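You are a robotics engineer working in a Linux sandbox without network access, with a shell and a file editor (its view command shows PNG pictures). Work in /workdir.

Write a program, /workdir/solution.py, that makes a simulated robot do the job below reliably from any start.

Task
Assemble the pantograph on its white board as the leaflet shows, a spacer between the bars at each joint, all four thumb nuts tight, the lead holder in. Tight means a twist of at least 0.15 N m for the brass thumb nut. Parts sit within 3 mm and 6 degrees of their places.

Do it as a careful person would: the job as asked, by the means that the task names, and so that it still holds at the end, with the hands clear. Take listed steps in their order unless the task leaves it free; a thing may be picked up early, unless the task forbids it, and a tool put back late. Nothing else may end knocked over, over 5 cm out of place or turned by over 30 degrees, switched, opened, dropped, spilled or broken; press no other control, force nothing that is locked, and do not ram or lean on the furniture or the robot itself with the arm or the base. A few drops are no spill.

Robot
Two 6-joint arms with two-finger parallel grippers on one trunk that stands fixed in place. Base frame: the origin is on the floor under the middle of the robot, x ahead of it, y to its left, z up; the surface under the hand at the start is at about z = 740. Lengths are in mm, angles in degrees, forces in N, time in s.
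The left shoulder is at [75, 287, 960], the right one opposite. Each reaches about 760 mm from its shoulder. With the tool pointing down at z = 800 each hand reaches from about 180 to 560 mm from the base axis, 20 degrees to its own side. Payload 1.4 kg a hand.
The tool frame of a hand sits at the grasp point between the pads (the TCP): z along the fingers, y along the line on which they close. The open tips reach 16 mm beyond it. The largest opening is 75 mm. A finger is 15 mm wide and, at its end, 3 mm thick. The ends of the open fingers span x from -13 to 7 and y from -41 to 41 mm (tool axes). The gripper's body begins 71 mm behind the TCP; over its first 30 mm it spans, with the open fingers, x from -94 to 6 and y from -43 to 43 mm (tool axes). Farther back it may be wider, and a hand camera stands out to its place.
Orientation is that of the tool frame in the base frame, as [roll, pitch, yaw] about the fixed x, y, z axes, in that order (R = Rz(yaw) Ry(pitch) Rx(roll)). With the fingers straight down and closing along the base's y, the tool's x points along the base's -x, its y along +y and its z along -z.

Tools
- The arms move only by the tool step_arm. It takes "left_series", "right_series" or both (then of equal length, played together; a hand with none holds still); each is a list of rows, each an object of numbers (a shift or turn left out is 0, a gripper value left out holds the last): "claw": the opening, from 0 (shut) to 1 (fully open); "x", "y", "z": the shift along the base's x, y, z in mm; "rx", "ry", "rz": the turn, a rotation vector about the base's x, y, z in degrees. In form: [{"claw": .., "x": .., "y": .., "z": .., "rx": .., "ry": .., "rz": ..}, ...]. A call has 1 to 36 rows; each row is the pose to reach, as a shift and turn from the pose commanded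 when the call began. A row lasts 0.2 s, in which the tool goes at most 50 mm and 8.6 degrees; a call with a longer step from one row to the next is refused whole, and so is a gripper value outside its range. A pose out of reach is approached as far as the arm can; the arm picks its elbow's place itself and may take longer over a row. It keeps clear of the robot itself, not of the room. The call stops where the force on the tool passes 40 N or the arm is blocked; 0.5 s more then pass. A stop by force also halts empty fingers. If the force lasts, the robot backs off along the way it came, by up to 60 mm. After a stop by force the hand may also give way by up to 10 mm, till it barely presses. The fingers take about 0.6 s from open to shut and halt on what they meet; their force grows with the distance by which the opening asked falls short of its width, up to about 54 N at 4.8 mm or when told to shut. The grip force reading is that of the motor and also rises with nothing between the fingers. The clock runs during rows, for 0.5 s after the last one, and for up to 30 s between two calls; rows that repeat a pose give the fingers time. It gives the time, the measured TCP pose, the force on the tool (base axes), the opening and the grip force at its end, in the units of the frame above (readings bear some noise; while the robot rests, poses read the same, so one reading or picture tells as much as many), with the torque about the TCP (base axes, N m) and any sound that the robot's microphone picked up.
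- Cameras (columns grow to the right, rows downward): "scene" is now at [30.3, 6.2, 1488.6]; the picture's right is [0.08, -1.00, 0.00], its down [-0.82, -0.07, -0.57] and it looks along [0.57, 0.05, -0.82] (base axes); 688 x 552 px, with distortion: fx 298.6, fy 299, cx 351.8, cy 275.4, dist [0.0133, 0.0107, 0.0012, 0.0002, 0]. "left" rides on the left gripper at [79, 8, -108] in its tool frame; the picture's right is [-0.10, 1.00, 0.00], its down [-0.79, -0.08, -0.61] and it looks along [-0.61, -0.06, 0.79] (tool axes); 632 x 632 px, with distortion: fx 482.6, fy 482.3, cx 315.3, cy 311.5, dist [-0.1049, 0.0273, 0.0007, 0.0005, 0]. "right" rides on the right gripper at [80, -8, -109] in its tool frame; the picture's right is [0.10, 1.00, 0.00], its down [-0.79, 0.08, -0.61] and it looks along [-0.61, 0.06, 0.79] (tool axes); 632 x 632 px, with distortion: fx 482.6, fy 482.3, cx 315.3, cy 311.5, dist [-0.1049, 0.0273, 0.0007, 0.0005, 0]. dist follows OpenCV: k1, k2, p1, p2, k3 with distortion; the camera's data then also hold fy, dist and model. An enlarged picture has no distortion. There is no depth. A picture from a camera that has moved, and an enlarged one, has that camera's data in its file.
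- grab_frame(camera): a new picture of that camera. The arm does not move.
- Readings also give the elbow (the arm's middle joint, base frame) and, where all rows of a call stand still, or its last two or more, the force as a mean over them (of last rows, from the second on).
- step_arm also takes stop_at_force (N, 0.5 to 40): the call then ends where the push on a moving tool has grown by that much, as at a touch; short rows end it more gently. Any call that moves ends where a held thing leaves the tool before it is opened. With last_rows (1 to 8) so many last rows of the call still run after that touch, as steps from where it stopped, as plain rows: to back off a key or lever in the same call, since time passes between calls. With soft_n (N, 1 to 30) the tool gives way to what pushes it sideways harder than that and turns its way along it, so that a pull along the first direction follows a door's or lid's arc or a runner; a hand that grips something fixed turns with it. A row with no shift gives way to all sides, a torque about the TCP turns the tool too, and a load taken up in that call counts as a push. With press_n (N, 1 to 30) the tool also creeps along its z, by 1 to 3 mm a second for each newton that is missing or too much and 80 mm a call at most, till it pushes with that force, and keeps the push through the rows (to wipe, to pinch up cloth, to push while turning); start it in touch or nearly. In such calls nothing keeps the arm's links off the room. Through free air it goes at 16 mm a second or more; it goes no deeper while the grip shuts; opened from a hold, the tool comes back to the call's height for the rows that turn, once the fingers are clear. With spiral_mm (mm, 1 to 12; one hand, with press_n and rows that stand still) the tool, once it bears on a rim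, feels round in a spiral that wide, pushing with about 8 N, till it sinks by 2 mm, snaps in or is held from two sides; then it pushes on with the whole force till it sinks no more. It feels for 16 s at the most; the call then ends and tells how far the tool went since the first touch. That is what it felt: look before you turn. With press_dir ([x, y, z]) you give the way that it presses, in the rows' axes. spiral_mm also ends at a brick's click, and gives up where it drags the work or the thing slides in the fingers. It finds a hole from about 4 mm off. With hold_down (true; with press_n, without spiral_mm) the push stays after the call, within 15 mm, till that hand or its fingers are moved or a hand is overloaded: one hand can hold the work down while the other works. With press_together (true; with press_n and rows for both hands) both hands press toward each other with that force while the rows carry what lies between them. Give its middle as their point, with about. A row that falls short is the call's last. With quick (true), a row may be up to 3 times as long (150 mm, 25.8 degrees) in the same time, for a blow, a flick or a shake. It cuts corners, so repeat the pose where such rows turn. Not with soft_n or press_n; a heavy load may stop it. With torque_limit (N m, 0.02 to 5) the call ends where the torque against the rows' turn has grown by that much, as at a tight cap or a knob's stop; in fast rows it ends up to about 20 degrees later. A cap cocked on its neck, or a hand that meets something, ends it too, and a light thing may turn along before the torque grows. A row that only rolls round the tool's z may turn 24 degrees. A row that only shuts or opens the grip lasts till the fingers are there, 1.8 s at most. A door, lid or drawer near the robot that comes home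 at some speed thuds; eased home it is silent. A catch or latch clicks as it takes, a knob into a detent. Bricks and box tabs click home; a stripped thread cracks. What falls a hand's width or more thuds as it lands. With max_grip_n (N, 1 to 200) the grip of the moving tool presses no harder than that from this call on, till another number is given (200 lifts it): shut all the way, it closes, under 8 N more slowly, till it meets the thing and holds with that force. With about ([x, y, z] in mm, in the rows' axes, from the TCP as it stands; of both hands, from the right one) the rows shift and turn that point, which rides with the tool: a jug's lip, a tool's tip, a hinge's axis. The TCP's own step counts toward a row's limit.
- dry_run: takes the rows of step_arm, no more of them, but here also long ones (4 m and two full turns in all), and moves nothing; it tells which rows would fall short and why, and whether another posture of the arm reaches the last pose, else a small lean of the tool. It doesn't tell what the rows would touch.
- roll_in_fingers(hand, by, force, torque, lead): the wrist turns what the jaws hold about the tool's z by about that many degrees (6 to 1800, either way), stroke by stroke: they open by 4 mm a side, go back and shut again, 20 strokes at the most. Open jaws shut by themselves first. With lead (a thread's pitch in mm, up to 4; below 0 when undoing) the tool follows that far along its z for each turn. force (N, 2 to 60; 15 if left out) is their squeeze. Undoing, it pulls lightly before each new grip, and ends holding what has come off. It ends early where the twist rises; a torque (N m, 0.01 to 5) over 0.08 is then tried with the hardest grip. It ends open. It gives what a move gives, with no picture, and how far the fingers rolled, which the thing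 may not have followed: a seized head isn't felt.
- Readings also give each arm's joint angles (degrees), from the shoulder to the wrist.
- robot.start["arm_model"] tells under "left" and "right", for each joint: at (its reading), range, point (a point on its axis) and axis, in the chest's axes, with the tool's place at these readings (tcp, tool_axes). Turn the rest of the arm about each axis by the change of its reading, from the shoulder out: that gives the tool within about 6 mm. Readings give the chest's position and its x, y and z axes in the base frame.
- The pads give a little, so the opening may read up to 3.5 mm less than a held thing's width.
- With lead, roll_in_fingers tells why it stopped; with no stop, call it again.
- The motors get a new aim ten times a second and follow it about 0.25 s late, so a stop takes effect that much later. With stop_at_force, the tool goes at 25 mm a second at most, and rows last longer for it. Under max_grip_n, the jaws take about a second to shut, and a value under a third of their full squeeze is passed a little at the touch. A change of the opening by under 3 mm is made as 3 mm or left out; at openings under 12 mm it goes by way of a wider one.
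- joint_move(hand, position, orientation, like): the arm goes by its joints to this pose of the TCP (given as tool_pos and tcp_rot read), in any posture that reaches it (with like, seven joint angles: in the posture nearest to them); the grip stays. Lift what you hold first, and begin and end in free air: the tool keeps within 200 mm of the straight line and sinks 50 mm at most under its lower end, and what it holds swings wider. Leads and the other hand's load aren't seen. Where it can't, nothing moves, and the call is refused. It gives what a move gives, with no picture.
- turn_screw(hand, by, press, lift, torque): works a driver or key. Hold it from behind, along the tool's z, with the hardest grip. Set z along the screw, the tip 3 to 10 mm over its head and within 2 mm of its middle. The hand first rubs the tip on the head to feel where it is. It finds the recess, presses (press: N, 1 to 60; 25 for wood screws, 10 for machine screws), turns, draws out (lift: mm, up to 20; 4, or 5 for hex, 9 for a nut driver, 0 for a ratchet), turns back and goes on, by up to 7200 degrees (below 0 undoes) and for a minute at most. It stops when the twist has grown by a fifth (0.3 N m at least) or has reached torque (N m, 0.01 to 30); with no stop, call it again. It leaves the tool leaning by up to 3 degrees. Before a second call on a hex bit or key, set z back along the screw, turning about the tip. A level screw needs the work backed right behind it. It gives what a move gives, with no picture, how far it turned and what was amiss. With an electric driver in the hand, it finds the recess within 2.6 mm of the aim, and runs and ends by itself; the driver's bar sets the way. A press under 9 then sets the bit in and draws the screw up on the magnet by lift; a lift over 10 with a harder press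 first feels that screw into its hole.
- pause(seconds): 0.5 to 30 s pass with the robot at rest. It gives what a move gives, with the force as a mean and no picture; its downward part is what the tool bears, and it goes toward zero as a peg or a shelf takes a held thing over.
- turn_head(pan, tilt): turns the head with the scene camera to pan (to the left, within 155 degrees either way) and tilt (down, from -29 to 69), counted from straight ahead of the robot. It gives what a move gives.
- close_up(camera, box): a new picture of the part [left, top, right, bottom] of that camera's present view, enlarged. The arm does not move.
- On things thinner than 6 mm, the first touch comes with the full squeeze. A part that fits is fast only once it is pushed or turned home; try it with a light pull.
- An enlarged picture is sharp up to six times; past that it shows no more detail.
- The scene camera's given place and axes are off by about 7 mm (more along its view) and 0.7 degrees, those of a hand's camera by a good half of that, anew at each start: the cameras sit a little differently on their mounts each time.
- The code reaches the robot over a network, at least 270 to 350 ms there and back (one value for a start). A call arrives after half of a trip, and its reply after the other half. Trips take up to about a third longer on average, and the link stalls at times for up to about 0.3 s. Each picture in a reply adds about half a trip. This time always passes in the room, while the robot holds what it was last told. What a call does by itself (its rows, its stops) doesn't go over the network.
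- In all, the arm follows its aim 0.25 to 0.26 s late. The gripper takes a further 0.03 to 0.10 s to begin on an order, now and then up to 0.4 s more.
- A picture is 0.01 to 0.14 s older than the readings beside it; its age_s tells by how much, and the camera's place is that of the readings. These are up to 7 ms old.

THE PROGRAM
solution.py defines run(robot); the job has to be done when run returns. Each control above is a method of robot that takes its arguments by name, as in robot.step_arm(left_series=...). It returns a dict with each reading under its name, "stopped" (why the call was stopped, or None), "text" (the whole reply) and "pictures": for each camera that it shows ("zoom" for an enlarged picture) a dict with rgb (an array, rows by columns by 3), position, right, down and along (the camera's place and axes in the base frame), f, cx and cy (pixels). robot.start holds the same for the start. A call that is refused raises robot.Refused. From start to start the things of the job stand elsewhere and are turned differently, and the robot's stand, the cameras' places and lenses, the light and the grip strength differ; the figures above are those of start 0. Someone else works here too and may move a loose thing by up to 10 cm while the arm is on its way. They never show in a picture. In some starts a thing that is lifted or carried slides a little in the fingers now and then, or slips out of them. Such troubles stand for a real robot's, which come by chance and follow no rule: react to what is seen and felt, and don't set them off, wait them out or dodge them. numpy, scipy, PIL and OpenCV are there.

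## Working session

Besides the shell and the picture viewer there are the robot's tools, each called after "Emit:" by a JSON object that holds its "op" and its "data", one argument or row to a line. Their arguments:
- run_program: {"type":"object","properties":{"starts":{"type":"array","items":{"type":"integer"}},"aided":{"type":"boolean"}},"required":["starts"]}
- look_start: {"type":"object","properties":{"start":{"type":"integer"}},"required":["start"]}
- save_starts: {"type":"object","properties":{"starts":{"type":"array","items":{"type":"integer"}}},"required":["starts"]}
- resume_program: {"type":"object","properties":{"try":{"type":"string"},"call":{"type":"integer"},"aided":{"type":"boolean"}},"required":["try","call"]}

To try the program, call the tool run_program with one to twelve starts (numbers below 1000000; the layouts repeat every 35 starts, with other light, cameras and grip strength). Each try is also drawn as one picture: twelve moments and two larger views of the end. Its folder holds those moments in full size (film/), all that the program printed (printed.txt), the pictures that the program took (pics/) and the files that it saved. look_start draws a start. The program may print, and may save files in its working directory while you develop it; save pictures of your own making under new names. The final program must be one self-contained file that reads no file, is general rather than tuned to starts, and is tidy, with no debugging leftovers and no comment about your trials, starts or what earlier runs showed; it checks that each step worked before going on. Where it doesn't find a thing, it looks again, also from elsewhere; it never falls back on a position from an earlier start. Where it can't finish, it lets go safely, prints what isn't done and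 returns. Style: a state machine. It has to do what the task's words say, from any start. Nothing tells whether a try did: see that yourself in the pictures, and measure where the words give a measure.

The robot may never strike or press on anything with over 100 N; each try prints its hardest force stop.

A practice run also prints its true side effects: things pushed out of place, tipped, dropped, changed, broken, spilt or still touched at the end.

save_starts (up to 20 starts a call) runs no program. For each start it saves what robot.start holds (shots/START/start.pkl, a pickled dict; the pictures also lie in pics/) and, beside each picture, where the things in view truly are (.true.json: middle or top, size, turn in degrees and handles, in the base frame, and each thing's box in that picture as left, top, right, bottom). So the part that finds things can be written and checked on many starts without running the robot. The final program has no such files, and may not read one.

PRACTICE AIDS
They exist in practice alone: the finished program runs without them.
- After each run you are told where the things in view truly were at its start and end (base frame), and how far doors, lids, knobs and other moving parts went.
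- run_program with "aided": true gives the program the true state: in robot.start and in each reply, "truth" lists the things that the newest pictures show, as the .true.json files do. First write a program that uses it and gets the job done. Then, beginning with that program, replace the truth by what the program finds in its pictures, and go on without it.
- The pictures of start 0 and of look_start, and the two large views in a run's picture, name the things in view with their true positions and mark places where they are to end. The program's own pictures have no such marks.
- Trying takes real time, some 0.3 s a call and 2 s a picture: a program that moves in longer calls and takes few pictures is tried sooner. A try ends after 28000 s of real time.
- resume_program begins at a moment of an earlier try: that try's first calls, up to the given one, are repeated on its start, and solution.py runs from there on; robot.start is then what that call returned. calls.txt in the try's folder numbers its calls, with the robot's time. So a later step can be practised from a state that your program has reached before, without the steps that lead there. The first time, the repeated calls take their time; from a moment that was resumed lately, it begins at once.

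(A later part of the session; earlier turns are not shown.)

```bash
cd /workdir; cat src/geometry.py src/shapes.py src/camera.py
```

```text
"""Assembles the pantograph: pivots, lower bars, spacers, upper bars, thumb nuts, lead holder.

Things are found by fitting models of their edges to the pictures. The white board is the
reference for all places, and each arm is calibrated against it. Lengths are in mm, angles
in degrees; a pose is a 4 x 4 matrix, and most helpers also take stacks of them.
"""
import contextlib
import functools
import itertools
import math
from dataclasses import dataclass, field, replace
from enum import Enum, auto

import cv2
import numpy as np
from scipy.spatial import ConvexHull
from scipy.spatial.transform import Rotation
from scipy.stats.qmc import Halton


# ---------------------------------------------------------------- poses

IDENTITY = np.eye(3)
EX, EY, EZ = IDENTITY


def norm(vectors):
    return np.sqrt(np.einsum("...i,...i", vectors, vectors))


def unit(vectors):
    return vectors / (norm(vectors)[..., None] + 1e-12)


def stack(*columns):
    return np.stack(np.broadcast_arrays(*columns), -1).astype(float)


def turn(axis, angle):
    """The rotation about a coordinate axis (0, 1 or 2)."""
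    c, s = np.cos(np.radians(angle)), np.sin(np.radians(angle))
    R = np.tile(IDENTITY, np.shape(angle) + (1, 1))
    i, j = (axis + 1) % 3, (axis + 2) % 3
    R[..., i, i], R[..., i, j], R[..., j, i], R[..., j, j] = c, -s, s, c
    return R


def rot(vector):
    matrices = Rotation.from_rotvec(np.radians(vector).reshape(-1, 3)).as_matrix()
    return matrices.reshape(np.shape(vector) + (3,))


def rotvec(R):
    return np.degrees(Rotation.from_matrix(R.reshape(-1, 3, 3)).as_rotvec()).reshape(R.shape[:-1])


def pose(R=IDENTITY, p=(0, 0, 0)):
    T = np.zeros(np.broadcast_shapes(np.shape(R)[:-2], np.shape(p)[:-1]) + (4, 4))
    T[..., :3, :3], T[..., :3, 3], T[..., 3, 3] = R, p, 1.0
    return T


def flat(x, y, z, yaw=0.0):
    return pose(turn(2, yaw), stack(x, y, z))


def inv(T):
    R = T[..., :3, :3].swapaxes(-1, -2)
    return pose(R, -(R @ T[..., :3, 3:])[..., 0])


def apply(T, points):
    """The points as carried by a pose, or by each pose of a stack."""
    carried = T[..., :3, :3].reshape(-1, 3) @ np.reshape(points, (-1, 3)).T + T[..., :3, 3].reshape(-1, 1)
    return np.moveaxis(carried.reshape(T.shape[:-2] + (3,) + np.shape(points)[:-1]), T.ndim - 2, -1)


def shifted(T, shift):
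    return pose(T[..., :3, :3], T[..., :3, 3] + shift)


def raised(T, height):
    return shifted(T, stack(0, 0, height))


def difference(a, b):
    """The shift and the rotation vector that take pose b to pose a."""
    turned = rotvec(a[..., :3, :3] @ b[..., :3, :3].swapaxes(-1, -2))
    return np.concatenate([a[..., :3, 3] - b[..., :3, 3], turned], -1)


def displaced(T, change):
    return pose(rot(change[..., 3:]) @ T[..., :3, :3], T[..., :3, 3] + change[..., :3])


def twist(frame, vector):
    """The motion by a shift and a rotation vector that are given in a frame."""
    return frame @ pose(rot(vector[..., 3:]), vector[..., :3]) @ inv(frame)


def heading(vector):
    return np.degrees(np.arctan2(vector[..., 1], vector[..., 0]))


def tilt(T):
    return np.degrees(np.arccos(np.clip(T[..., 2, 2], -1, 1)))


def tool_rot(yaw, pitch):
    """Fingers down and the camera behind them, then leaning back by pitch and heading along yaw."""
    return turn(2, yaw) @ turn(1, 180.0 - np.asarray(pitch))


def combinations(*values):
    return np.array(list(itertools.product(*values)), float)


def grid(*ranges):
    """All combinations of the values -half ... half in steps, for pairs (half, step); 0 stands for none."""
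    return combinations(*[np.arange(-(r[0] // r[1]), r[0] // r[1] + 1) * r[1] if r else [0] for r in ranges])


# ---------------------------------------------------------------- kinematics

SIDE = {"left": 1.0, "right": -1.0}
ARM_BASE = {hand: np.array([60.0, 300.0 * side, 960.0]) for hand, side in SIDE.items()}
JOINT_LOW = np.array([-145.0, -85.0, 25.0, -86.5, 4.0, -116.0])
JOINT_HIGH = np.array([170.0, 115.0, 172.0, 86.5, 176.0, 116.0])
SHOULDER, UPPER_ARM, FOREARM, FOREARM_BEND, WRIST_LINK = 20.0, 264.0, 252.24, 13.76, 74.0
WRIST_IN_TOOL = np.array([-44.0, 0.0, -166.3])


def link_angles(q):
    """How far the upper arm, the forearm and the wrist link lean from the vertical, in radians."""
    return np.radians([q[..., 1], q[..., 1] + q[..., 2] - FOREARM_BEND, q[..., 1] + q[..., 2] + q[..., 3]])


def forward(hand, q):
    """The tool's pose for six joint angles."""
    side, (a, b, c) = SIDE[hand], link_angles(q)
    wrist = stack(SHOULDER + UPPER_ARM * np.sin(a) + FOREARM * np.sin(b) + WRIST_LINK * np.sin(c), 0,
                  UPPER_ARM * np.cos(a) + FOREARM * np.cos(b) + WRIST_LINK * np.cos(c))
    R = turn(1, np.degrees(c)) @ turn(0, -side * (q[..., 4] - 90)) @ turn(2, -side * q[..., 5])
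    return pose(turn(2, -side * q[..., 0]), ARM_BASE[hand]) @ pose(R, wrist - R @ WRIST_IN_TOOL)


def inverse(hand, T):
    """The joint angles for a pose, elbow up; out of reach, the arm is stretched toward it."""
    side, wrist = SIDE[hand], apply(T, WRIST_IN_TOOL) - ARM_BASE[hand]
    R = turn(2, -heading(wrist)) @ T[..., :3, :3]
    lean = np.arctan2(R[..., 0, 2], R[..., 2, 2]) % (2 * np.pi)
    swing, roll = np.arcsin(np.clip(-R[..., 1, 2], -1, 1)), np.arctan2(R[..., 1, 0], R[..., 1, 1])
    out = norm(wrist[..., :2]) - SHOULDER - WRIST_LINK * np.sin(lean)
    up = wrist[..., 2] - WRIST_LINK * np.cos(lean)
    bend = np.arccos(np.clip((out ** 2 + up ** 2 - UPPER_ARM ** 2 - FOREARM ** 2) / (2 * UPPER_ARM * FOREARM), -1, 1))
    rise = np.arctan2(out, up) - np.arctan2(FOREARM * np.sin(bend), UPPER_ARM + FOREARM * np.cos(bend))
    q = stack(-side * np.radians(heading(wrist)), rise, bend, lean - rise - bend, -side * swing, -side * roll)
    return np.degrees(q) + [0, 0, FOREARM_BEND, -FOREARM_BEND, 90, 0]


def feasible(q):
    """The nearest joint angles within their ranges; a bent elbow draws the tool in and leaves it its height."""
    lack = np.maximum(JOINT_LOW[2] - q[..., 2:3], 0)
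    return np.clip(q + lack * [0, -0.49, 1, -0.51, 0, 0], JOINT_LOW, JOINT_HIGH)


def stretch(elbow):
    """The length of the arm from its shoulder to its wrist link."""
    return (UPPER_ARM + FOREARM) * np.cos(np.radians(elbow - FOREARM_BEND) / 2)


def gravity_loads(q):
    """Rough torques (N m) that the arm's own weight puts on its joints."""
    (a, b, c), swing = link_angles(q), np.radians(q[..., 4] - 90)
    wrist = (0.8 + 0.52 * np.cos(swing)) * np.sin(c)
    elbow = wrist + 4.9 * np.sin(b)
    return stack(0, elbow + 7.9 * np.sin(a), elbow, wrist, 0.52 * np.sin(swing) * np.cos(c), 0)
# ---------------------------------------------------------------- shapes

CONVEX, CONCAVE, ROD_LEFT, ROD_RIGHT = range(4)


class Solid:
    """A convex body."""

    def __init__(self, corners):
        self.corners = np.asarray(corners, float)
        hull = ConvexHull(self.corners)
        self.planes, self.faces = np.unique(np.round(hull.equations, 5), axis=0), self.corners[hull.simplices]
        self.centre = (self.corners.min(0) + self.corners.max(0)) / 2
        self.radius = norm(self.corners - self.centre).max()

    def skin(self, spacing):
        """Points all over its surface, about that far apart, its corners among them."""
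        points = [self.corners]
        for a, b, c in self.faces:
            count = math.ceil(2 * max(norm(a - b), norm(b - c), norm(c - a)) / spacing)
            shares = combinations(range(count + 1), range(count + 1)) / count
            points.append(a + shares[shares.sum(1) <= 1.0001] @ np.array([b - a, c - a]))
        points = np.concatenate(points)
        points = points[np.argsort(-self.depth(points, 2), kind="stable")]
        _, first = np.unique(np.round((points - self.centre) / spacing), axis=0, return_index=True)
        return np.unique(np.r_[self.corners, points[first]], axis=0)

    def depth(self, points, rank=1):
        """How far points lie outside the nearest face (or the second nearest); below 0 inside."""
        return np.sort(points @ self.planes[:, :3].T + self.planes[:, 3], -1)[..., -rank]


class Shape:
    """A rigid thing as convex solids (for hiding and touching) and sampled edges (for fitting)."""

    STEP = 0.5

    def __init__(self):
        self.solids, self.edges = [], np.zeros((0, 14))

    def _add(self, points, tangents, first, second, radius, mode):
        columns = [np.broadcast_to(c, points.shape) for c in (points, tangents, first, second)]
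        self.edges = np.r_[self.edges, np.hstack(columns + [np.broadcast_to([radius, mode], (len(points), 2))])]
        return self

    def line(self, a, b, first=EZ, second=0.0, radius=0.0, mode=CONVEX):
        """An edge between faces with the normals first and second, rounded by radius."""
        a, b = np.asarray(a, float), np.asarray(b, float)
        count = max(1, int(norm(b - a) / self.STEP))
        points = a + np.outer((np.arange(count) + 0.5) / count, b - a)
        return self._add(points, unit(b - a), first, second, radius, mode)

    def ring(self, radius, z, up=1.0, out=1.0, mode=CONVEX, at=(0, 0)):
        radial = turn(2, np.linspace(0, 360, int(2 * np.pi * radius / self.STEP), endpoint=False)) @ EX
        return self._add(radial * radius + [*at, z], np.cross(EZ, radial), EZ * up, radial * out, 0.0, mode)

    def rod(self, radius, low, high, at=(0, 0)):
        for mode in (ROD_LEFT, ROD_RIGHT):
            self.line([*at, low], [*at, high], 0.0, 0.0, radius, mode)
        return self

    def hull(self, corners):
        self.solids.append(Solid(corners))
        return self

    def block(self, low, high):
        return self.hull(combinations(*zip(low, high)))

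    def drum(self, radius, low, high, at=(0, 0)):
        rim = turn(2, np.arange(0, 360, 22.5)) @ EX * radius
        return self.hull(np.r_[rim + [*at, low], rim + [*at, high]])

    def box(self, low, high, radius=0.0, foot=True):
        """A block with its twelve edges, rounded by radius; those of its foot may be left out."""
        inner = np.array([low, high], float) + [[radius], [-radius]]
        for k, si, sj in itertools.product(range(3), (0, 1), (0, 1)):
            i, j, ends = (k + 1) % 3, (k + 2) % 3, inner.copy()
            ends[:, i], ends[:, j] = inner[si, i], inner[sj, j]
            if foot or ends[1, 2] > inner[0, 2]:
                self.line(*ends, IDENTITY[i] * (2 * si - 1), IDENTITY[j] * (2 * sj - 1), radius)
        return self.block(low, high)

    def skin(self):
        return np.concatenate([solid.skin(4.0) for solid in self.solids])

    def outline(self, eye, stride):
        """The edge points that face an eye, their tangents and, on the silhouette, the way out."""
        e = self.edges[stride // 2::stride]
        point, tangent, first, second, radius, mode = e[:, :3], e[:, 3:6], e[:, 6:9], e[:, 9:12], e[:, 12:13], e[:, 13]
        ray = unit(eye - point)
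        facing = stack((first * ray).sum(1), (second * ray).sum(1))
        is_rod, crease, across = mode >= ROD_LEFT, (facing > 0.02).all(1), np.cross(tangent, ray)
        keep = np.where(mode == CONCAVE, (facing > 0.12).all(1), (facing > 0.02).any(1) | is_rod) & (norm(across) > 0.2)
        sign = np.where(is_rod, np.where(mode == ROD_LEFT, 1.0, -1.0), np.sign((across * (first + second)).sum(1)))
        out = np.where(crease[:, None], (first + second) * 0.7071, unit(across) * sign[:, None])
        rim = (~crease & (norm(second) > 0) | is_rod)[:, None]
        return (point + radius * out)[keep], tangent[keep], (out * rim)[keep]


@dataclass(eq=False)
class Body:
    """A shape at a pose. As a cover it counts as larger by margin; below its floor it is not to be seen."""
    shape: Shape
    pose: np.ndarray
    margin: float = -0.35
    floor: float = -np.inf


def moved(bodies, motion):
    return [replace(body, pose=motion @ body.pose) for body in bodies]


def hidden(points, eye, bodies):
    """Which points lie behind one of the bodies, as seen from the eye."""
    result, distances, ways = np.zeros(len(points), bool), norm(points - eye), unit(points - eye)
    for body in bodies:
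        start = apply(inv(body.pose), eye)
        for solid in body.shape.solids:
            offset, radius = solid.centre - start, solid.radius + abs(body.margin)
            grazing = math.sqrt(offset @ offset - radius ** 2) if offset @ offset > radius ** 2 else -np.inf
            index = np.flatnonzero((ways @ (body.pose[:3, :3] @ offset) > grazing) & ~result)
            if len(index):
                slope = ways[index] @ (body.pose[:3, :3] @ solid.planes[:, :3].T)
                slope[np.abs(slope) < 1e-9] = 1e-9
                cut = (body.margin - solid.planes[:, :3] @ start - solid.planes[:, 3]) / slope
                enter, leave = np.where(slope < 0, cut, 0).max(1), np.where(slope > 0, cut, np.inf).min(1)
                result[index] = np.maximum(enter, 0) < np.minimum(leave, distances[index])
    return result


class Relief:
    """The height of everything on the table, on a grid of millimetres."""

    LOW, SIZE = np.array([-100, -850]), np.array([1100, 1700])

    def __init__(self, bodies, ground):
        self.levels = {0: np.full(self.SIZE, ground, np.float32)}
        for body in bodies:
            for solid in body.shape.solids:
                self._draw(solid, body.pose)

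    def _draw(self, solid, T):
        corners = apply(T, solid.corners)[:, :2] - self.LOW
        low, high = (np.clip(v, 0, self.SIZE).astype(int) for v in (corners.min(0), corners.max(0) + 2))
        x, y = np.ogrid[low[0]:high[0], low[1]:high[1]]
        top, bottom = np.inf, -np.inf
        for a, b, c, d in solid.planes @ inv(T):
            z = -(a * (x + self.LOW[0]) + b * (y + self.LOW[1]) + d) / (c if abs(c) > 1e-6 else 1e-6)
            top, bottom = (top, np.maximum(bottom, z)) if c < -1e-6 else (np.minimum(top, z), bottom)
        patch = self.levels[0][low[0]:high[0], low[1]:high[1]]
        patch[:] = np.where(top > bottom, np.maximum(patch, top), patch)

    def height(self, points, reach=0):
        """The greatest height within a reach of each point."""
        if reach not in self.levels:
            outline = cv2.MORPH_ELLIPSE if reach < 16 else cv2.MORPH_RECT
            self.levels[reach] = cv2.dilate(self.levels[0], cv2.getStructuringElement(outline, (2 * reach + 1,) * 2))
        i, j = (np.clip(points[..., k] + (0.5 - self.LOW[k]), 0, self.SIZE[k] - 1).astype(np.int32) for k in (0, 1))
        return self.levels[reach][i, j]

    def clearance(self, poses, points, reach=0):
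        """For each pose, the least height of points that ride with it over what is within their reach."""
        stacked, points, least = poses.reshape(-1, 4, 4).astype(np.float32), points.astype(np.float32), []
        for chunk in np.array_split(stacked, len(stacked) * len(points) // 400000 + 1):
            placed = apply(chunk, points)
            least.append((placed[..., 2] - self.height(placed, reach)).min(-1))
        return np.concatenate(least).reshape(poses.shape[:-2])
# ---------------------------------------------------------------- pictures

@dataclass(eq=False)
class View:
    """A picture with its lens, the pose of its camera and what may be in the way in it."""
    rgb: np.ndarray
    camera: np.ndarray
    focal: np.ndarray
    centre: np.ndarray
    dist: np.ndarray
    covers: tuple = ()
    source: "View" = None

    @classmethod
    def of(cls, picture):
        u, _, v = np.linalg.svd(np.column_stack([picture["right"], picture["down"], picture["along"]]))
        return cls(np.asarray(picture["rgb"]), pose(u @ v, picture["position"]),
                   stack(picture["f"], picture.get("fy", picture["f"])), stack(picture["cx"], picture["cy"]),
                   np.asarray(picture.get("dist", np.zeros(5)), float))

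    @property
    def eye(self):
        return self.camera[:3, 3]

    @property
    def size(self):
        return np.array(self.rgb.shape[1::-1])

    def tone(self):
        return np.log(cv2.GaussianBlur(self.rgb.astype(np.float32), (0, 0), 0.6) + 40.0)

    def project(self, points):
        """The pixels of points; those behind the camera come to lie far outside the picture."""
        x, y, z = np.moveaxis(apply(inv(self.camera), points), -1, 0).astype(np.float32)
        x, y = np.where(z > 30, x / np.maximum(z, 30), 9), y / np.maximum(z, 30)
        if self.dist.any():
            (k1, k2, p1, p2, _), r2 = self.dist.tolist(), np.minimum(x * x + y * y, 2.5)
            gain = 1 + (k1 + k2 * r2) * r2 + 2 * (p1 * y + p2 * x)
            x, y = x * gain + p2 * r2, y * gain + p1 * r2
        return np.stack([x * self.focal[0] + self.centre[0], y * self.focal[1] + self.centre[1]], -1)

    def scale(self, point):
        """Pixels to the millimetre at a point."""
        return self.focal[0] / max(apply(inv(self.camera), point)[2], 20.0)

    def frames(self, pixels, border=4):
        (u, v), (width, height) = np.moveaxis(pixels, -1, 0), self.size - 1 - border
        return (u > border) & (v > border) & (u < width) & (v < height)

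    def shows(self, points, border=4):
        inside = self.frames(self.project(points), border)
        return inside if self.source is None else inside & self.source.shows(points, border)

    def crop(self, point, span, scale):
        """The picture of a span round a point that a camera turned toward it would take."""
        along = unit(point - self.eye)
        right = unit(np.cross(self.camera[:3, 1], along))
        camera = pose(np.column_stack([right, np.cross(along, right), along]), self.eye)
        count, distance = int(span * scale), norm(point - self.eye)
        steps = (np.arange(count) - (count - 1) / 2) / scale
        pixels = self.project(apply(camera, stack(steps[None], steps[:, None], distance)))
        rgb = cv2.GaussianBlur(self.rgb, (0, 0), max(0.4 * self.scale(point) / scale - 0.2, 0.1))
        return View(sample(rgb, pixels), camera, np.full(2, scale * distance), np.full(2, (count - 1) / 2),
                    np.zeros(5), self.covers, self)


def sample(image, pixels):
    """The image's values at any array of pixels."""
    listed = np.asarray(pixels, np.float32).reshape(-1, 2)
    padded = np.r_[listed, np.zeros((-len(listed) % 1024 or 1024, 2), np.float32)].reshape(-1, 1024, 2)
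    values = cv2.remap(image, padded[..., 0], padded[..., 1], cv2.INTER_LINEAR, borderMode=cv2.BORDER_REPLICATE)
    return values.reshape(padded.size // 2, -1)[:len(listed)].reshape(pixels.shape[:-1] + image.shape[2:])


def take_picture(robot, camera, lens=None, point=None, span=None):
    """A new picture; given a point and the camera's whole view as lens, enlarged to a span round it."""
    if point is None:
        return View.of(robot.grab_frame(camera=camera)["pictures"][camera])
    half = np.clip(span * lens.scale(point) / lens.size[0], 1 / 6, 0.99) * lens.size / 2
    centre = np.clip(lens.project(point), half, lens.size - half)
    box = [int(round(v)) for v in (*(centre - half), *(centre + half))]
    return View.of(robot.close_up(camera=camera, box=box)["pictures"]["zoom"])


# ---------------------------------------------------------------- fitting edges

INDEPENDENT_POINTS = 30


def visible_edges(view, bodies, covers=(), spacing=4.0):
    """The bodies' edge points that the view shows, with their tangents and ways out."""
    found = []
    for body in bodies:
        stride = int(np.clip(spacing / view.scale(body.pose[:3, 3]) / Shape.STEP, 1, 24))
        points, tangents, outward = body.shape.outline(apply(inv(body.pose), view.eye), stride)
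        edges = np.stack([apply(body.pose, points), tangents @ body.pose[:3, :3].T, outward @ body.pose[:3, :3].T])
        found.append(edges[:, edges[0, :, 2] > body.floor])
    edges = np.concatenate(found, 1)
    edges = edges[:, view.shows(edges[0])]
    return edges[:, ~hidden(edges[0], view.eye, [*bodies, *covers, *view.covers])]


def edge_normals(view, points, tangents):
    pixels = view.project(points)
    return pixels, unit(view.project(points + 0.5 * tangents) - pixels)[..., ::-1] * [-1, 1]


def gradient_products(tone, blur):
    """The structure tensor of the colours, scaled so that a step reads about its height squared."""
    soft, gain = cv2.GaussianBlur(tone, (0, 0), blur), 2.5 * math.hypot(blur, 1.0) / 8
    gx, gy = cv2.Sobel(soft, cv2.CV_32F, 1, 0) * gain, cv2.Sobel(soft, cv2.CV_32F, 0, 1) * gain
    return np.dstack([(gx * gx).mean(2), (gx * gy).mean(2), (gy * gy).mean(2)])


def edge_strength(products, normals):
    """Between 0 and 1: how clearly edges with those normals run there."""
    (xx, xy, yy), (nx, ny) = np.moveaxis(products, -1, 0), np.moveaxis(normals.astype(np.float32), -1, 0)
    across = np.maximum(xx * nx * nx + 2 * xy * nx * ny + yy * ny * ny, 0)
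    height, share = np.sqrt(across), across / (xx + yy + 1e-5)
    return height / (height + 0.08) * share * share * share


def nearest_edges(view, pixels, normals, reach):
    """For each point the offset along its normal to the likeliest edge, and that edge's height."""
    steps = np.arange(-reach - 2, reach + 3.0)
    line, along = pixels[:, None] + steps[:, None] * normals[:, None], normals[:, None, ::-1] * [1, -1]
    profile = np.mean([sample(view.tone, line + k * along) for k in range(-2, 3)], 0)
    slope = np.sqrt(((profile[:, 2:] - profile[:, :-2]) ** 2).mean(2))
    before, middle, after = slope[:, :-2], slope[:, 1:-1], slope[:, 2:]
    height = middle * ((middle >= before) & (middle > after))
    best = np.arange(len(pixels)), (height / (height + 0.1) * np.exp(-0.7 * (steps[2:-2] / reach) ** 2)).argmax(1)
    shift = 0.5 * (before[best] - after[best]) / (before[best] - 2 * middle[best] + after[best] - 1e-9)
    return steps[2:-2][best[1]] + np.clip(shift, -0.5, 0.5), height[best]


@dataclass
class Fit:
    motion: np.ndarray
    vector: np.ndarray
    covariance: np.ndarray
    support: float
    count: int


def fit_edges(shots, frame, sigma, start=np.zeros(6), reaches=(8, 6, 4, 3, 2, 2), covers=()):
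    """Moves bodies together till their edges lie on those in the pictures.

    A shot is a view and the bodies in it; sigma is the expected size of the motion along and
    about the axes of the frame. The support is the share of edge points that found an edge.
    """
    vector, prior = np.array(start, float), np.diag(np.asarray(sigma, float) ** -2)
    for reach in reaches:
        motion = twist(frame, vector)
        nudges, rows = twist(frame, vector + 0.05 * np.eye(6)) @ inv(motion), []
        for view, bodies in shots:
            points, tangents, _ = visible_edges(view, moved(bodies, motion), covers)
            pixels, normals = edge_normals(view, points, tangents)
            slopes = ((view.project(apply(nudges, points)) - pixels) * normals).sum(-1) / 0.05
            rows.append(np.column_stack([*slopes, *nearest_edges(view, pixels, normals, reach)]))
        J, miss, height = np.split(np.concatenate(rows), [6, 7], 1)
        if len(J) < 10:
            return Fit(motion, vector, np.linalg.inv(prior), 0.0, len(J))
        step, trust = np.zeros((6, 1)), min(1.0, INDEPENDENT_POINTS / len(J))
        for tolerance in np.geomspace(reach * 0.6, max(0.6, reach * 0.25), 5):
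            weight = trust * height ** 2 / (height ** 2 + 0.04 ** 2) / (1 + ((miss - J @ step) / tolerance) ** 2) ** 2
            information = J.T @ (J * weight) + prior
            step = np.linalg.solve(information, J.T @ (weight * miss) - prior @ vector[:, None])
        vector = vector + step[:, 0]
    support = float(np.mean((np.abs(miss - J @ step) < 0.6 * reaches[-1]) & (height > 0.025)))
    return Fit(twist(frame, vector), vector, np.linalg.inv(information), support, len(J))


def search_edges(view, bodies, frame, vectors, blur, covers=()):
    """The edge strength that the bodies gather under trial motions; a few edge points weed out the poor ones first."""
    points, tangents, _ = visible_edges(view, bodies, covers)
    products, motions, left = gradient_products(view.tone, blur), twist(frame, vectors), np.arange(len(vectors))
    for count in (48, 200):
        scores, some = np.zeros(len(vectors)), np.linspace(0, len(points) - 1, min(len(points), count)).astype(int)
        for batch in np.array_split(left, len(left) * count // 30000 + 1) if len(points) >= 10 else ():
            trial = apply(motions[batch], points[some])
            pixels, normals = edge_normals(view, trial, apply(pose(motions[batch, :3, :3]), tangents[some]))
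            scores[batch] = (edge_strength(sample(products, pixels), normals) * view.frames(pixels)).mean(1)
        left = np.argsort(-scores)[:len(vectors) // 15 + 100]
    return scores


def align(shots, frame, sigma, vectors, blur=2.0, tries=2, covers=(), **options):
    """The best fit from the most promising of the trial motions."""
    scores = sum(search_edges(view, bodies, frame, vectors, blur, covers) for view, bodies in shots)
    steps, fits = [np.diff(np.unique(values)).min(initial=np.inf) for values in vectors.T], []
    for _ in range(min(tries, len(vectors))):
        start = vectors[scores.argmax()]
        fits.append(fit_edges(shots, frame, sigma, start, covers=covers, **options))
        scores[(np.abs(vectors - start) < 1.5 * np.array(steps)).all(1)] = -1.0
    return max(fits, key=lambda fit: fit.support)
```

```bash
cd /workdir; cat src/parts.py src/kinds.py
```

```text
# ---------------------------------------------------------------- the kit

TABLE, MAT_TOP, BOARD_TOP = 740.0, 749.0, 756.0
SPOTS = {"anchor": (-83, 122), "tracer": (-83, 0), "pencil": (-83, -122),
         "left": (7, 61), "right": (7, -61), "top": (97, 0)}
POCKETS = ("tracer", "pencil", "left", "right", "top")
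LINK = math.dist(SPOTS["left"], SPOTS["top"])
POCKET_DEPTH, STUD_TIP, SLEEVE_TIP = 6.0, 41.0, 35.0


def board_shape():
    """The board's edges, its pockets and its anchor pin; the origin is in the middle of its top."""
    shape = Shape().box([-125, -148, -16], [125, 148, 0], foot=False)
    shape.solids = []
    for spot, out in itertools.product(POCKETS, (EX, EY, -EX, -EY)):
        centre, along = stack(*SPOTS[spot], 0), np.cross(EZ, out)
        shape.line(centre + out * 11.4 - along * 10, centre + out * 11.4 + along * 10)
        for depth, half in ((1.0, 8.0), (POCKET_DEPTH, 5.5)):
            middle = centre + out * 10.4 - EZ * depth
            shape.line(middle - along * half, middle + along * half, EZ, -out, mode=CONCAVE)
    at = SPOTS["anchor"]
    shape.ring(14, 2, at=at).ring(9, 12, at=at).rod(9, 5, 12, at).rod(3, 14, 28, at).ring(2, 30, at=at)
    return shape.drum(14, 0, 2, at).drum(9, 2, 12, at).drum(3, 12, 30, at)


def slab_shape():
    """The bulk of the board, with a slight rise on each pocket so that nothing is laid there."""
    shape = Shape().block([-125, -148, -16], [125, 148, 0])
    for x, y in map(SPOTS.get, POCKETS):
        shape.block([x - 12, y - 12, -1], [x + 12, y + 12, 0.3])
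    return shape


def mat_shape():
    return Shape().box([-150, -130, -9], [150, 130, 0], foot=False)


def rack_shape():
    return Shape().box([-44, -116, 0], [-36, 116, 12], foot=False).box([36, -116, 0], [44, 116, 12], foot=False)


def stands_shape():
    """The holder's stand and the spacers' pedestals on the mat of small parts."""
    shape = Shape().box([102.5, -35, 0], [132.5, -5, 41], foot=False)
    for y in (90, 35, -20, -75):
        shape.drum(6.5, 0, 8, (-25, y))
    return shape


def leaflet_shape():
    """The leaflet, leaning back from its lower edge at the origin."""
    corners = np.array([[0, -210, 8], [0, 210, 8], [150, 210, 268], [150, -210, 268]])
    shape = Shape().hull(np.r_[corners, corners * [1, 1, 0]])
    for a, b in zip(corners, np.roll(corners, 1, 0)):
        shape.line(a, b, -EX)
    return shape


def pivot_shape():
    shape = Shape().box([-10, -10, 0], [10, 10, 18], 0.9).ring(3, 18, mode=CONCAVE)
    return shape.rod(3, 19, 45.5).ring(2, 47).drum(3, 18, 47)


def socket_shape():
    shape = Shape().box([-10, -10, 0], [10, 10, 28], 0.3).ring(7, 28, mode=CONCAVE)
    return shape.rod(7, 28.5, 39).ring(6, 41).drum(7, 28, 41)


def spacer_shape():
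    shape = Shape().ring(10, 4).ring(10, 0, up=-1).ring(3.3, 4, out=0).ring(3.3, 0, up=-1, out=0)
    return shape.rod(10, 0.5, 3.5).drum(10, 0, 4)


def nut_shape():
    shape = Shape().ring(12.3, 13).ring(12.3, 4, up=-1).ring(3.3, 13, out=0).ring(3.3, 0, up=-1, out=0)
    return shape.ring(7, 0, up=-1, out=0).rod(12.3, 4.5, 12.5).drum(12.3, 4, 13).drum(7, 0, 4)


def bar_shape(half, eyelets):
    """A bar along x; an eyelet is its place and its inner and outer radius."""
    shape = Shape().box([-half, -11, 0], [half, 11, 6], 0.3)
    for x, inner, outer in eyelets:
        shape.ring(inner, 6, out=0, at=(x, 0)).ring(outer, 6, out=0, at=(x, 0))
    return shape


def holder_shape():
    shape = Shape().rod(4, 8, 37).rod(6, 39, 97).ring(6, 38, up=-1).ring(6, 62, up=0).ring(4.2, 100)
    return shape.drum(1, 0, 6).drum(4, 6, 38).drum(6, 38, 100)


BOARD, SLAB, MAT, RACK, STANDS, LEAFLET = (
    board_shape(), slab_shape(), mat_shape(), rack_shape(), stands_shape(), leaflet_shape())
PLATFORM = Body(Shape().block([-100, -425, TABLE], [172, 425, 900]), pose())
HOLDER_IN_STAND = flat(117.5, -20, 4)
# ---------------------------------------------------------------- the gripper and the kinds of parts

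FINGER_NEAR, FINGER_FAR, FINGER_TIP, FULL_OPENING = 5.5, -4.5, 16.0, 75.0
FINGER_SLICES = ((FINGER_TIP, FINGER_FAR, 2.6), (-10.3, -27.0, 7.3), (-35.0, -52.0, 16.5), (-54.0, -96.0, 26.0))
PITCHES = (-32, -24, -12, 0, 10, 20, 28, 35, 40, 44, 48, 52)
ROUND, SQUARE, ANY_LEAN = range(0, 360, 20), range(0, 360, 90), (0, -90, 90)
PLAY, NUT_WIDTH, PADS = 12.0, 25.0, 11 * EZ


@functools.lru_cache
def finger_solids(gap):
    """Both fingers, slice by slice from their tips, and the body that they ride on."""
    shape = Shape()
    for slices, side in itertools.product(zip(FINGER_SLICES, FINGER_SLICES[1:]), (1, -1)):
        shape.hull([[x, side * (gap / 2 + y), z]
                    for z, far, thick in slices for x in (FINGER_NEAR, far) for y in (0, thick)])
    half = max(gap / 2 + 27, 46)
    return shape.block([-97, -half, -92], [7, half, -54])


@functools.lru_cache
def gripper_points(gap):
    """Points on the wrist, on the body with the camera, and on the fingertips, each with the reach it stands for."""
    solids = finger_solids(gap).solids
    wrist = Shape().block([-96, -30, -150], [-14, 30, -92]).block([-125, -50, -275], [0, 50, -145])
    camera = Shape().block([0, -14, -127], [80, 14, -111])
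    camera.hull([[x, y, z] for x, z in ((70, -115), (88, -101), (102, -119), (84, -133)) for y in (-21, 21)])
    groups = (wrist.solids, 22.0, 15), (solids[2:] + camera.solids, 8.0, 5), (solids[:2], 3.0, 1)
    return [(np.concatenate([solid.skin(spacing) for solid in group]), reach) for group, spacing, reach in groups]


def finger_outline(gap):
    """The edges of the fingertips as the hand's own camera sees them."""
    shape = Shape()
    for side in (1, -1):
        points = [[FINGER_NEAR, side * (gap / 2 + y), z] for z, y in ((13.7, 3.0), (-10.3, 7.3), (-19.3, 10.7))]
        tip = [[FINGER_NEAR, side * (gap / 2 + y), 15.95] for y in (1.55, 2.05)]
        for a, b in [*zip(points, points[1:]), *[tip] * 8]:
            shape.line(a, b, EX)
    return shape


@dataclass(eq=False)
class Grasp:
    """A way to hold a part: the tool's pose in its frame, and its width between the fingers.

    The fingers may come askew by an angle about the vertical; the part then turns as they shut.
    """
    tool: np.ndarray
    width: float
    cost: float
    skew: float = 0.0

    def at(self, T):
        """The tool's pose to take a part that lies at a pose."""
        return skewed(T @ self.tool, self.skew)


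def skewed(tools, angle):
    return twist(pose(p=apply(tools, PADS)), stack(0, 0, 0, 0, 0, angle)) @ tools


def grasps(width, anchor, rolls, leans=(0,), depth=5.0, floor=-np.inf, cost=0.0):
    """Grasps with an anchor point a depth up between the fingertips; from above, these stay over a floor."""
    found = []
    for roll, lean, pitch in itertools.product(rolls, leans, PITCHES):
        R = tool_rot(roll, lean + pitch)
        T = pose(R, anchor - R @ [0.5, 0, FINGER_TIP - depth])
        lowest = apply(T, stack([FINGER_NEAR, FINGER_FAR], 0, FINGER_TIP))[:, 2].min()
        found.append(Grasp(raised(T, 0.0 if lean else max(0.0, floor - lowest)), width, cost))
    return found


def end_grasps(length, cost):
    """Grasps of a lying block by its foot and its tip."""
    middle, holds = stack(0, 0, length / 2), grasps(length, np.zeros(3), (0, 180), cost=cost)
    return [replace(hold, tool=pose(turn(2, roll) @ turn(0, 90), middle) @ hold.tool)
            for roll in SQUARE for hold in holds]


def attitudes(yaws, tilts, rolls=(0,)):
    yaw, lean, roll = combinations(yaws, tilts, rolls).T
    return turn(2, yaw) @ turn(1, lean) @ turn(2, roll)


@dataclass(eq=False)
class Kind:
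    """A kind of part.

    Its colour is the least and greatest brightness and the redness and blueness, as logarithms against
    the mats' grey, of the block between the two corners. It rests level or leans in the given attitudes,
    and looks the same after each of so many turns about its z.
    """
    name: str
    shape: Shape
    colour: tuple
    corners: tuple
    turns: int
    level: np.ndarray
    leaning: np.ndarray
    candidates: list = field(repr=False)

    def __post_init__(self):
        self.centre, self.size = np.mean(self.corners, 0), np.ptp(self.corners, axis=0)
        self.core = self.centre + self.size * grid((0.3, 0.1), (0.3, 0.3), (0.3, 0.3))
        self.reach = np.abs(self.shape.skin - self.centre).max(0)
        self.span = 2 * norm(self.shape.skin - self.centre).max()
        self.long = self.size[0] > 100
        self.ends = stack([-1, 1], 0, 0) * max(self.reach[0] - 12, 0)
        leans = np.unique(np.round(tilt(self.level)))
        self.rests = attitudes([0], leans, range(0, 360, 90 if self.turns > 2 else 360))

    def grasps(self):
        """Those candidates in which the gripper touches the part only with its pads."""
        def clear(grasp):
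            points = np.concatenate([points for points, _ in gripper_points(grasp.width + 2)[1:]])
            return all(solid.depth(apply(grasp.tool, points)).min() > 0.5 for solid in self.shape.solids)
        return list(filter(clear, self.candidates))

    def likeness(self, rgb, grey):
        """Between 0 and 1: how well each pixel fits its colour."""
        darkest, brightest, red, blue = self.colour
        level = np.log((rgb + 8.0) / (grey + 8.0))
        tint = np.hypot(level[..., 0] - level[..., 1] - red, level[..., 2] - level[..., 1] - blue)
        leeway = 0.09 + 0.22 * math.hypot(red, blue)
        shade = level.max(-1) - np.clip(level.max(-1), darkest, brightest)
        return np.exp(-0.5 * (tint / leeway) ** 2 - 0.5 * (shade / 0.12) ** 2).astype(np.float32)


def block_kind(name, shape, colour, height, neck):
    level = np.r_[attitudes(range(0, 90, 10), [0]), attitudes(range(0, 360, 10), [90])]
    leaning = attitudes(range(0, 360, 15), (26, 42, 58, 72), (0, 22, 45, 68))
    by_block = grasps(20, stack(0, 0, height - 6), SQUARE, ANY_LEAN, floor=9.0, cost=0.1)
    by_ends = end_grasps(shape.skin[:, 2].max(), cost=1.5)
    return Kind(name, shape, colour, ([-10, -10, 0], [10, 10, height]), 4, level, leaning, by_block + neck + by_ends)


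def pivot_kind(name, colour):
    by_stud = grasps(6, stack(0, 0, 31), ROUND, depth=8.0) + grasps(6, stack(0, 0, 40), ROUND, (-90, 90), cost=0.5)
    return block_kind(name, pivot_shape(), colour, 18, by_stud)


def bar_kind(name, colour, half, turns, eyelets):
    places = np.arange(-4, 5) * (half - 22) / 4
    holds = [grasps(22, stack(x, 0, 3), (0, 180), floor=floor, cost=cost + (x / 110) ** 2)
             for x in places for floor, cost in ((-3.0, 0.0), (0.6, 0.3))]
    level = attitudes(np.arange(0, 360 / turns, 2.5), [0])
    leaning = attitudes(np.arange(0, 360 / turns, 4), (-21, -14, -7, 7, 14, 21))
    corners = [-half, -11, 4], [half, 11, 6]
    return Kind(name, bar_shape(half, eyelets), colour, corners, turns, level, leaning, sum(holds, []))


def eyelets(*places):
    return [(x * LINK, 3.3, 5.5) for x in places]


BLACK = pivot_kind("black pivot", (-3.0, -0.7, 0.0, 0.02))
RED = pivot_kind("red tracer pivot", (-1.3, 0.4, 0.95, -0.06))
GREEN = block_kind("green pencil socket", socket_shape(), (-1.5, -0.2, -0.5, -0.35), 28,
                   grasps(14, stack(0, 0, 35), ROUND, floor=29.5, cost=0.1))
BROWN = bar_kind("long brown bar", (-1.4, -0.35, 0.29, -0.2), 121.7, 2, eyelets(-1, -1 / 3, 0, 1 / 3, 1))
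BLUE = bar_kind("long blue bar", (-1.0, 0.3, -0.4, 0.45), 121.7, 1, eyelets(-1, -1 / 3, 0, 1 / 3) + [(LINK, 7.3, 9.5)])
PALE = bar_kind("short pale bar", (-0.5, 0.5, 0.2, -0.35), 67.4, 2, eyelets(-0.5, 0.5))
SPACER = Kind("spacer", spacer_shape(), (0.1, 1.0, 0.0, -0.02), ([-10, -10, 2], [10, 10, 4]), 18,
              attitudes([0], [0]), attitudes(range(0, 360, 30), (15, 32, 50, 70)),
              grasps(20, stack(0, 0, 2), ROUND, depth=5.5, floor=-3.5)
              + grasps(20, stack(0, 0, 2), ROUND, floor=0.4, cost=6.0))
NUT = Kind("thumb nut", nut_shape(), (-0.8, 0.6, 0.2, -0.74), ([-12, -12, 4], [12, 12, 13]), 18,
           np.r_[attitudes([0], (0, 180)), attitudes(range(0, 360, 15), [90])],
           attitudes(range(0, 360, 30), (22, 45, 135, 158)),
           grasps(NUT_WIDTH, stack(0, 0, 8.5), ROUND, (0, -90, 90, 180), floor=3.0))
HOLDER = Kind("lead holder", holder_shape(), (-0.9, 0.4, 0.67, -0.6), ([-6, -6, 62], [6, 6, 100]), 18,
              attitudes(range(0, 360, 5), [90]), attitudes(range(0, 360, 6), (72, 82, 98, 108)),
              grasps(12, stack(0, 0, 72), ROUND, ANY_LEAN, cost=0.2) + grasps(12, stack(0, 0, 72), ROUND, depth=9.0))


@dataclass(eq=False)
class Goal:
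    """A place on the board.

    A part engages a depth above its seat and is let go a drop above it, after a press that deep.
    """
    kind: Kind
    name: str
    seat: np.ndarray
    depth: float
    drop: float = 0.0
    press: float = 2.0


def in_pocket(kind, spot):
    return Goal(kind, f"{kind.name} in the {spot} pocket", flat(*SPOTS[spot], -POCKET_DEPTH), POCKET_DEPTH)


def between(kind, a, b, height):
    ends = np.array([SPOTS[a], SPOTS[b]])
    seat = flat(*ends.mean(0), height, heading(ends[1] - ends[0]))
    return Goal(kind, f"{kind.name} from {a} to {b}", seat, STUD_TIP - height)


def on_stud(kind, spot, height, drop):
    return Goal(kind, f"{kind.name} on the {spot} joint", flat(*SPOTS[spot], height), STUD_TIP - height, drop)


JOINTS = ("top", "left", "right", "tracer")
STEPS = (
    [in_pocket(GREEN, "pencil"), in_pocket(RED, "tracer"), *(in_pocket(BLACK, spot) for spot in JOINTS[:3])],
    [between(BROWN, "anchor", "top", 12.0), between(PALE, "tracer", "right", 12.0)],
    [on_stud(SPACER, spot, 18.0, 8.0) for spot in JOINTS],
    [between(PALE, "left", "tracer", 22.0), between(BLUE, "top", "pencil", 22.0)],
    [on_stud(NUT, spot, 28.0, 6.0) for spot in JOINTS],
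    [Goal(HOLDER, "lead holder in the socket", flat(*SPOTS["pencil"], SLEEVE_TIP - 38), 38.0, press=8.0)])
GOALS = sum(STEPS, [])
KINDS = (BLUE, BROWN, PALE, HOLDER, GREEN, RED, NUT, BLACK, SPACER)
```

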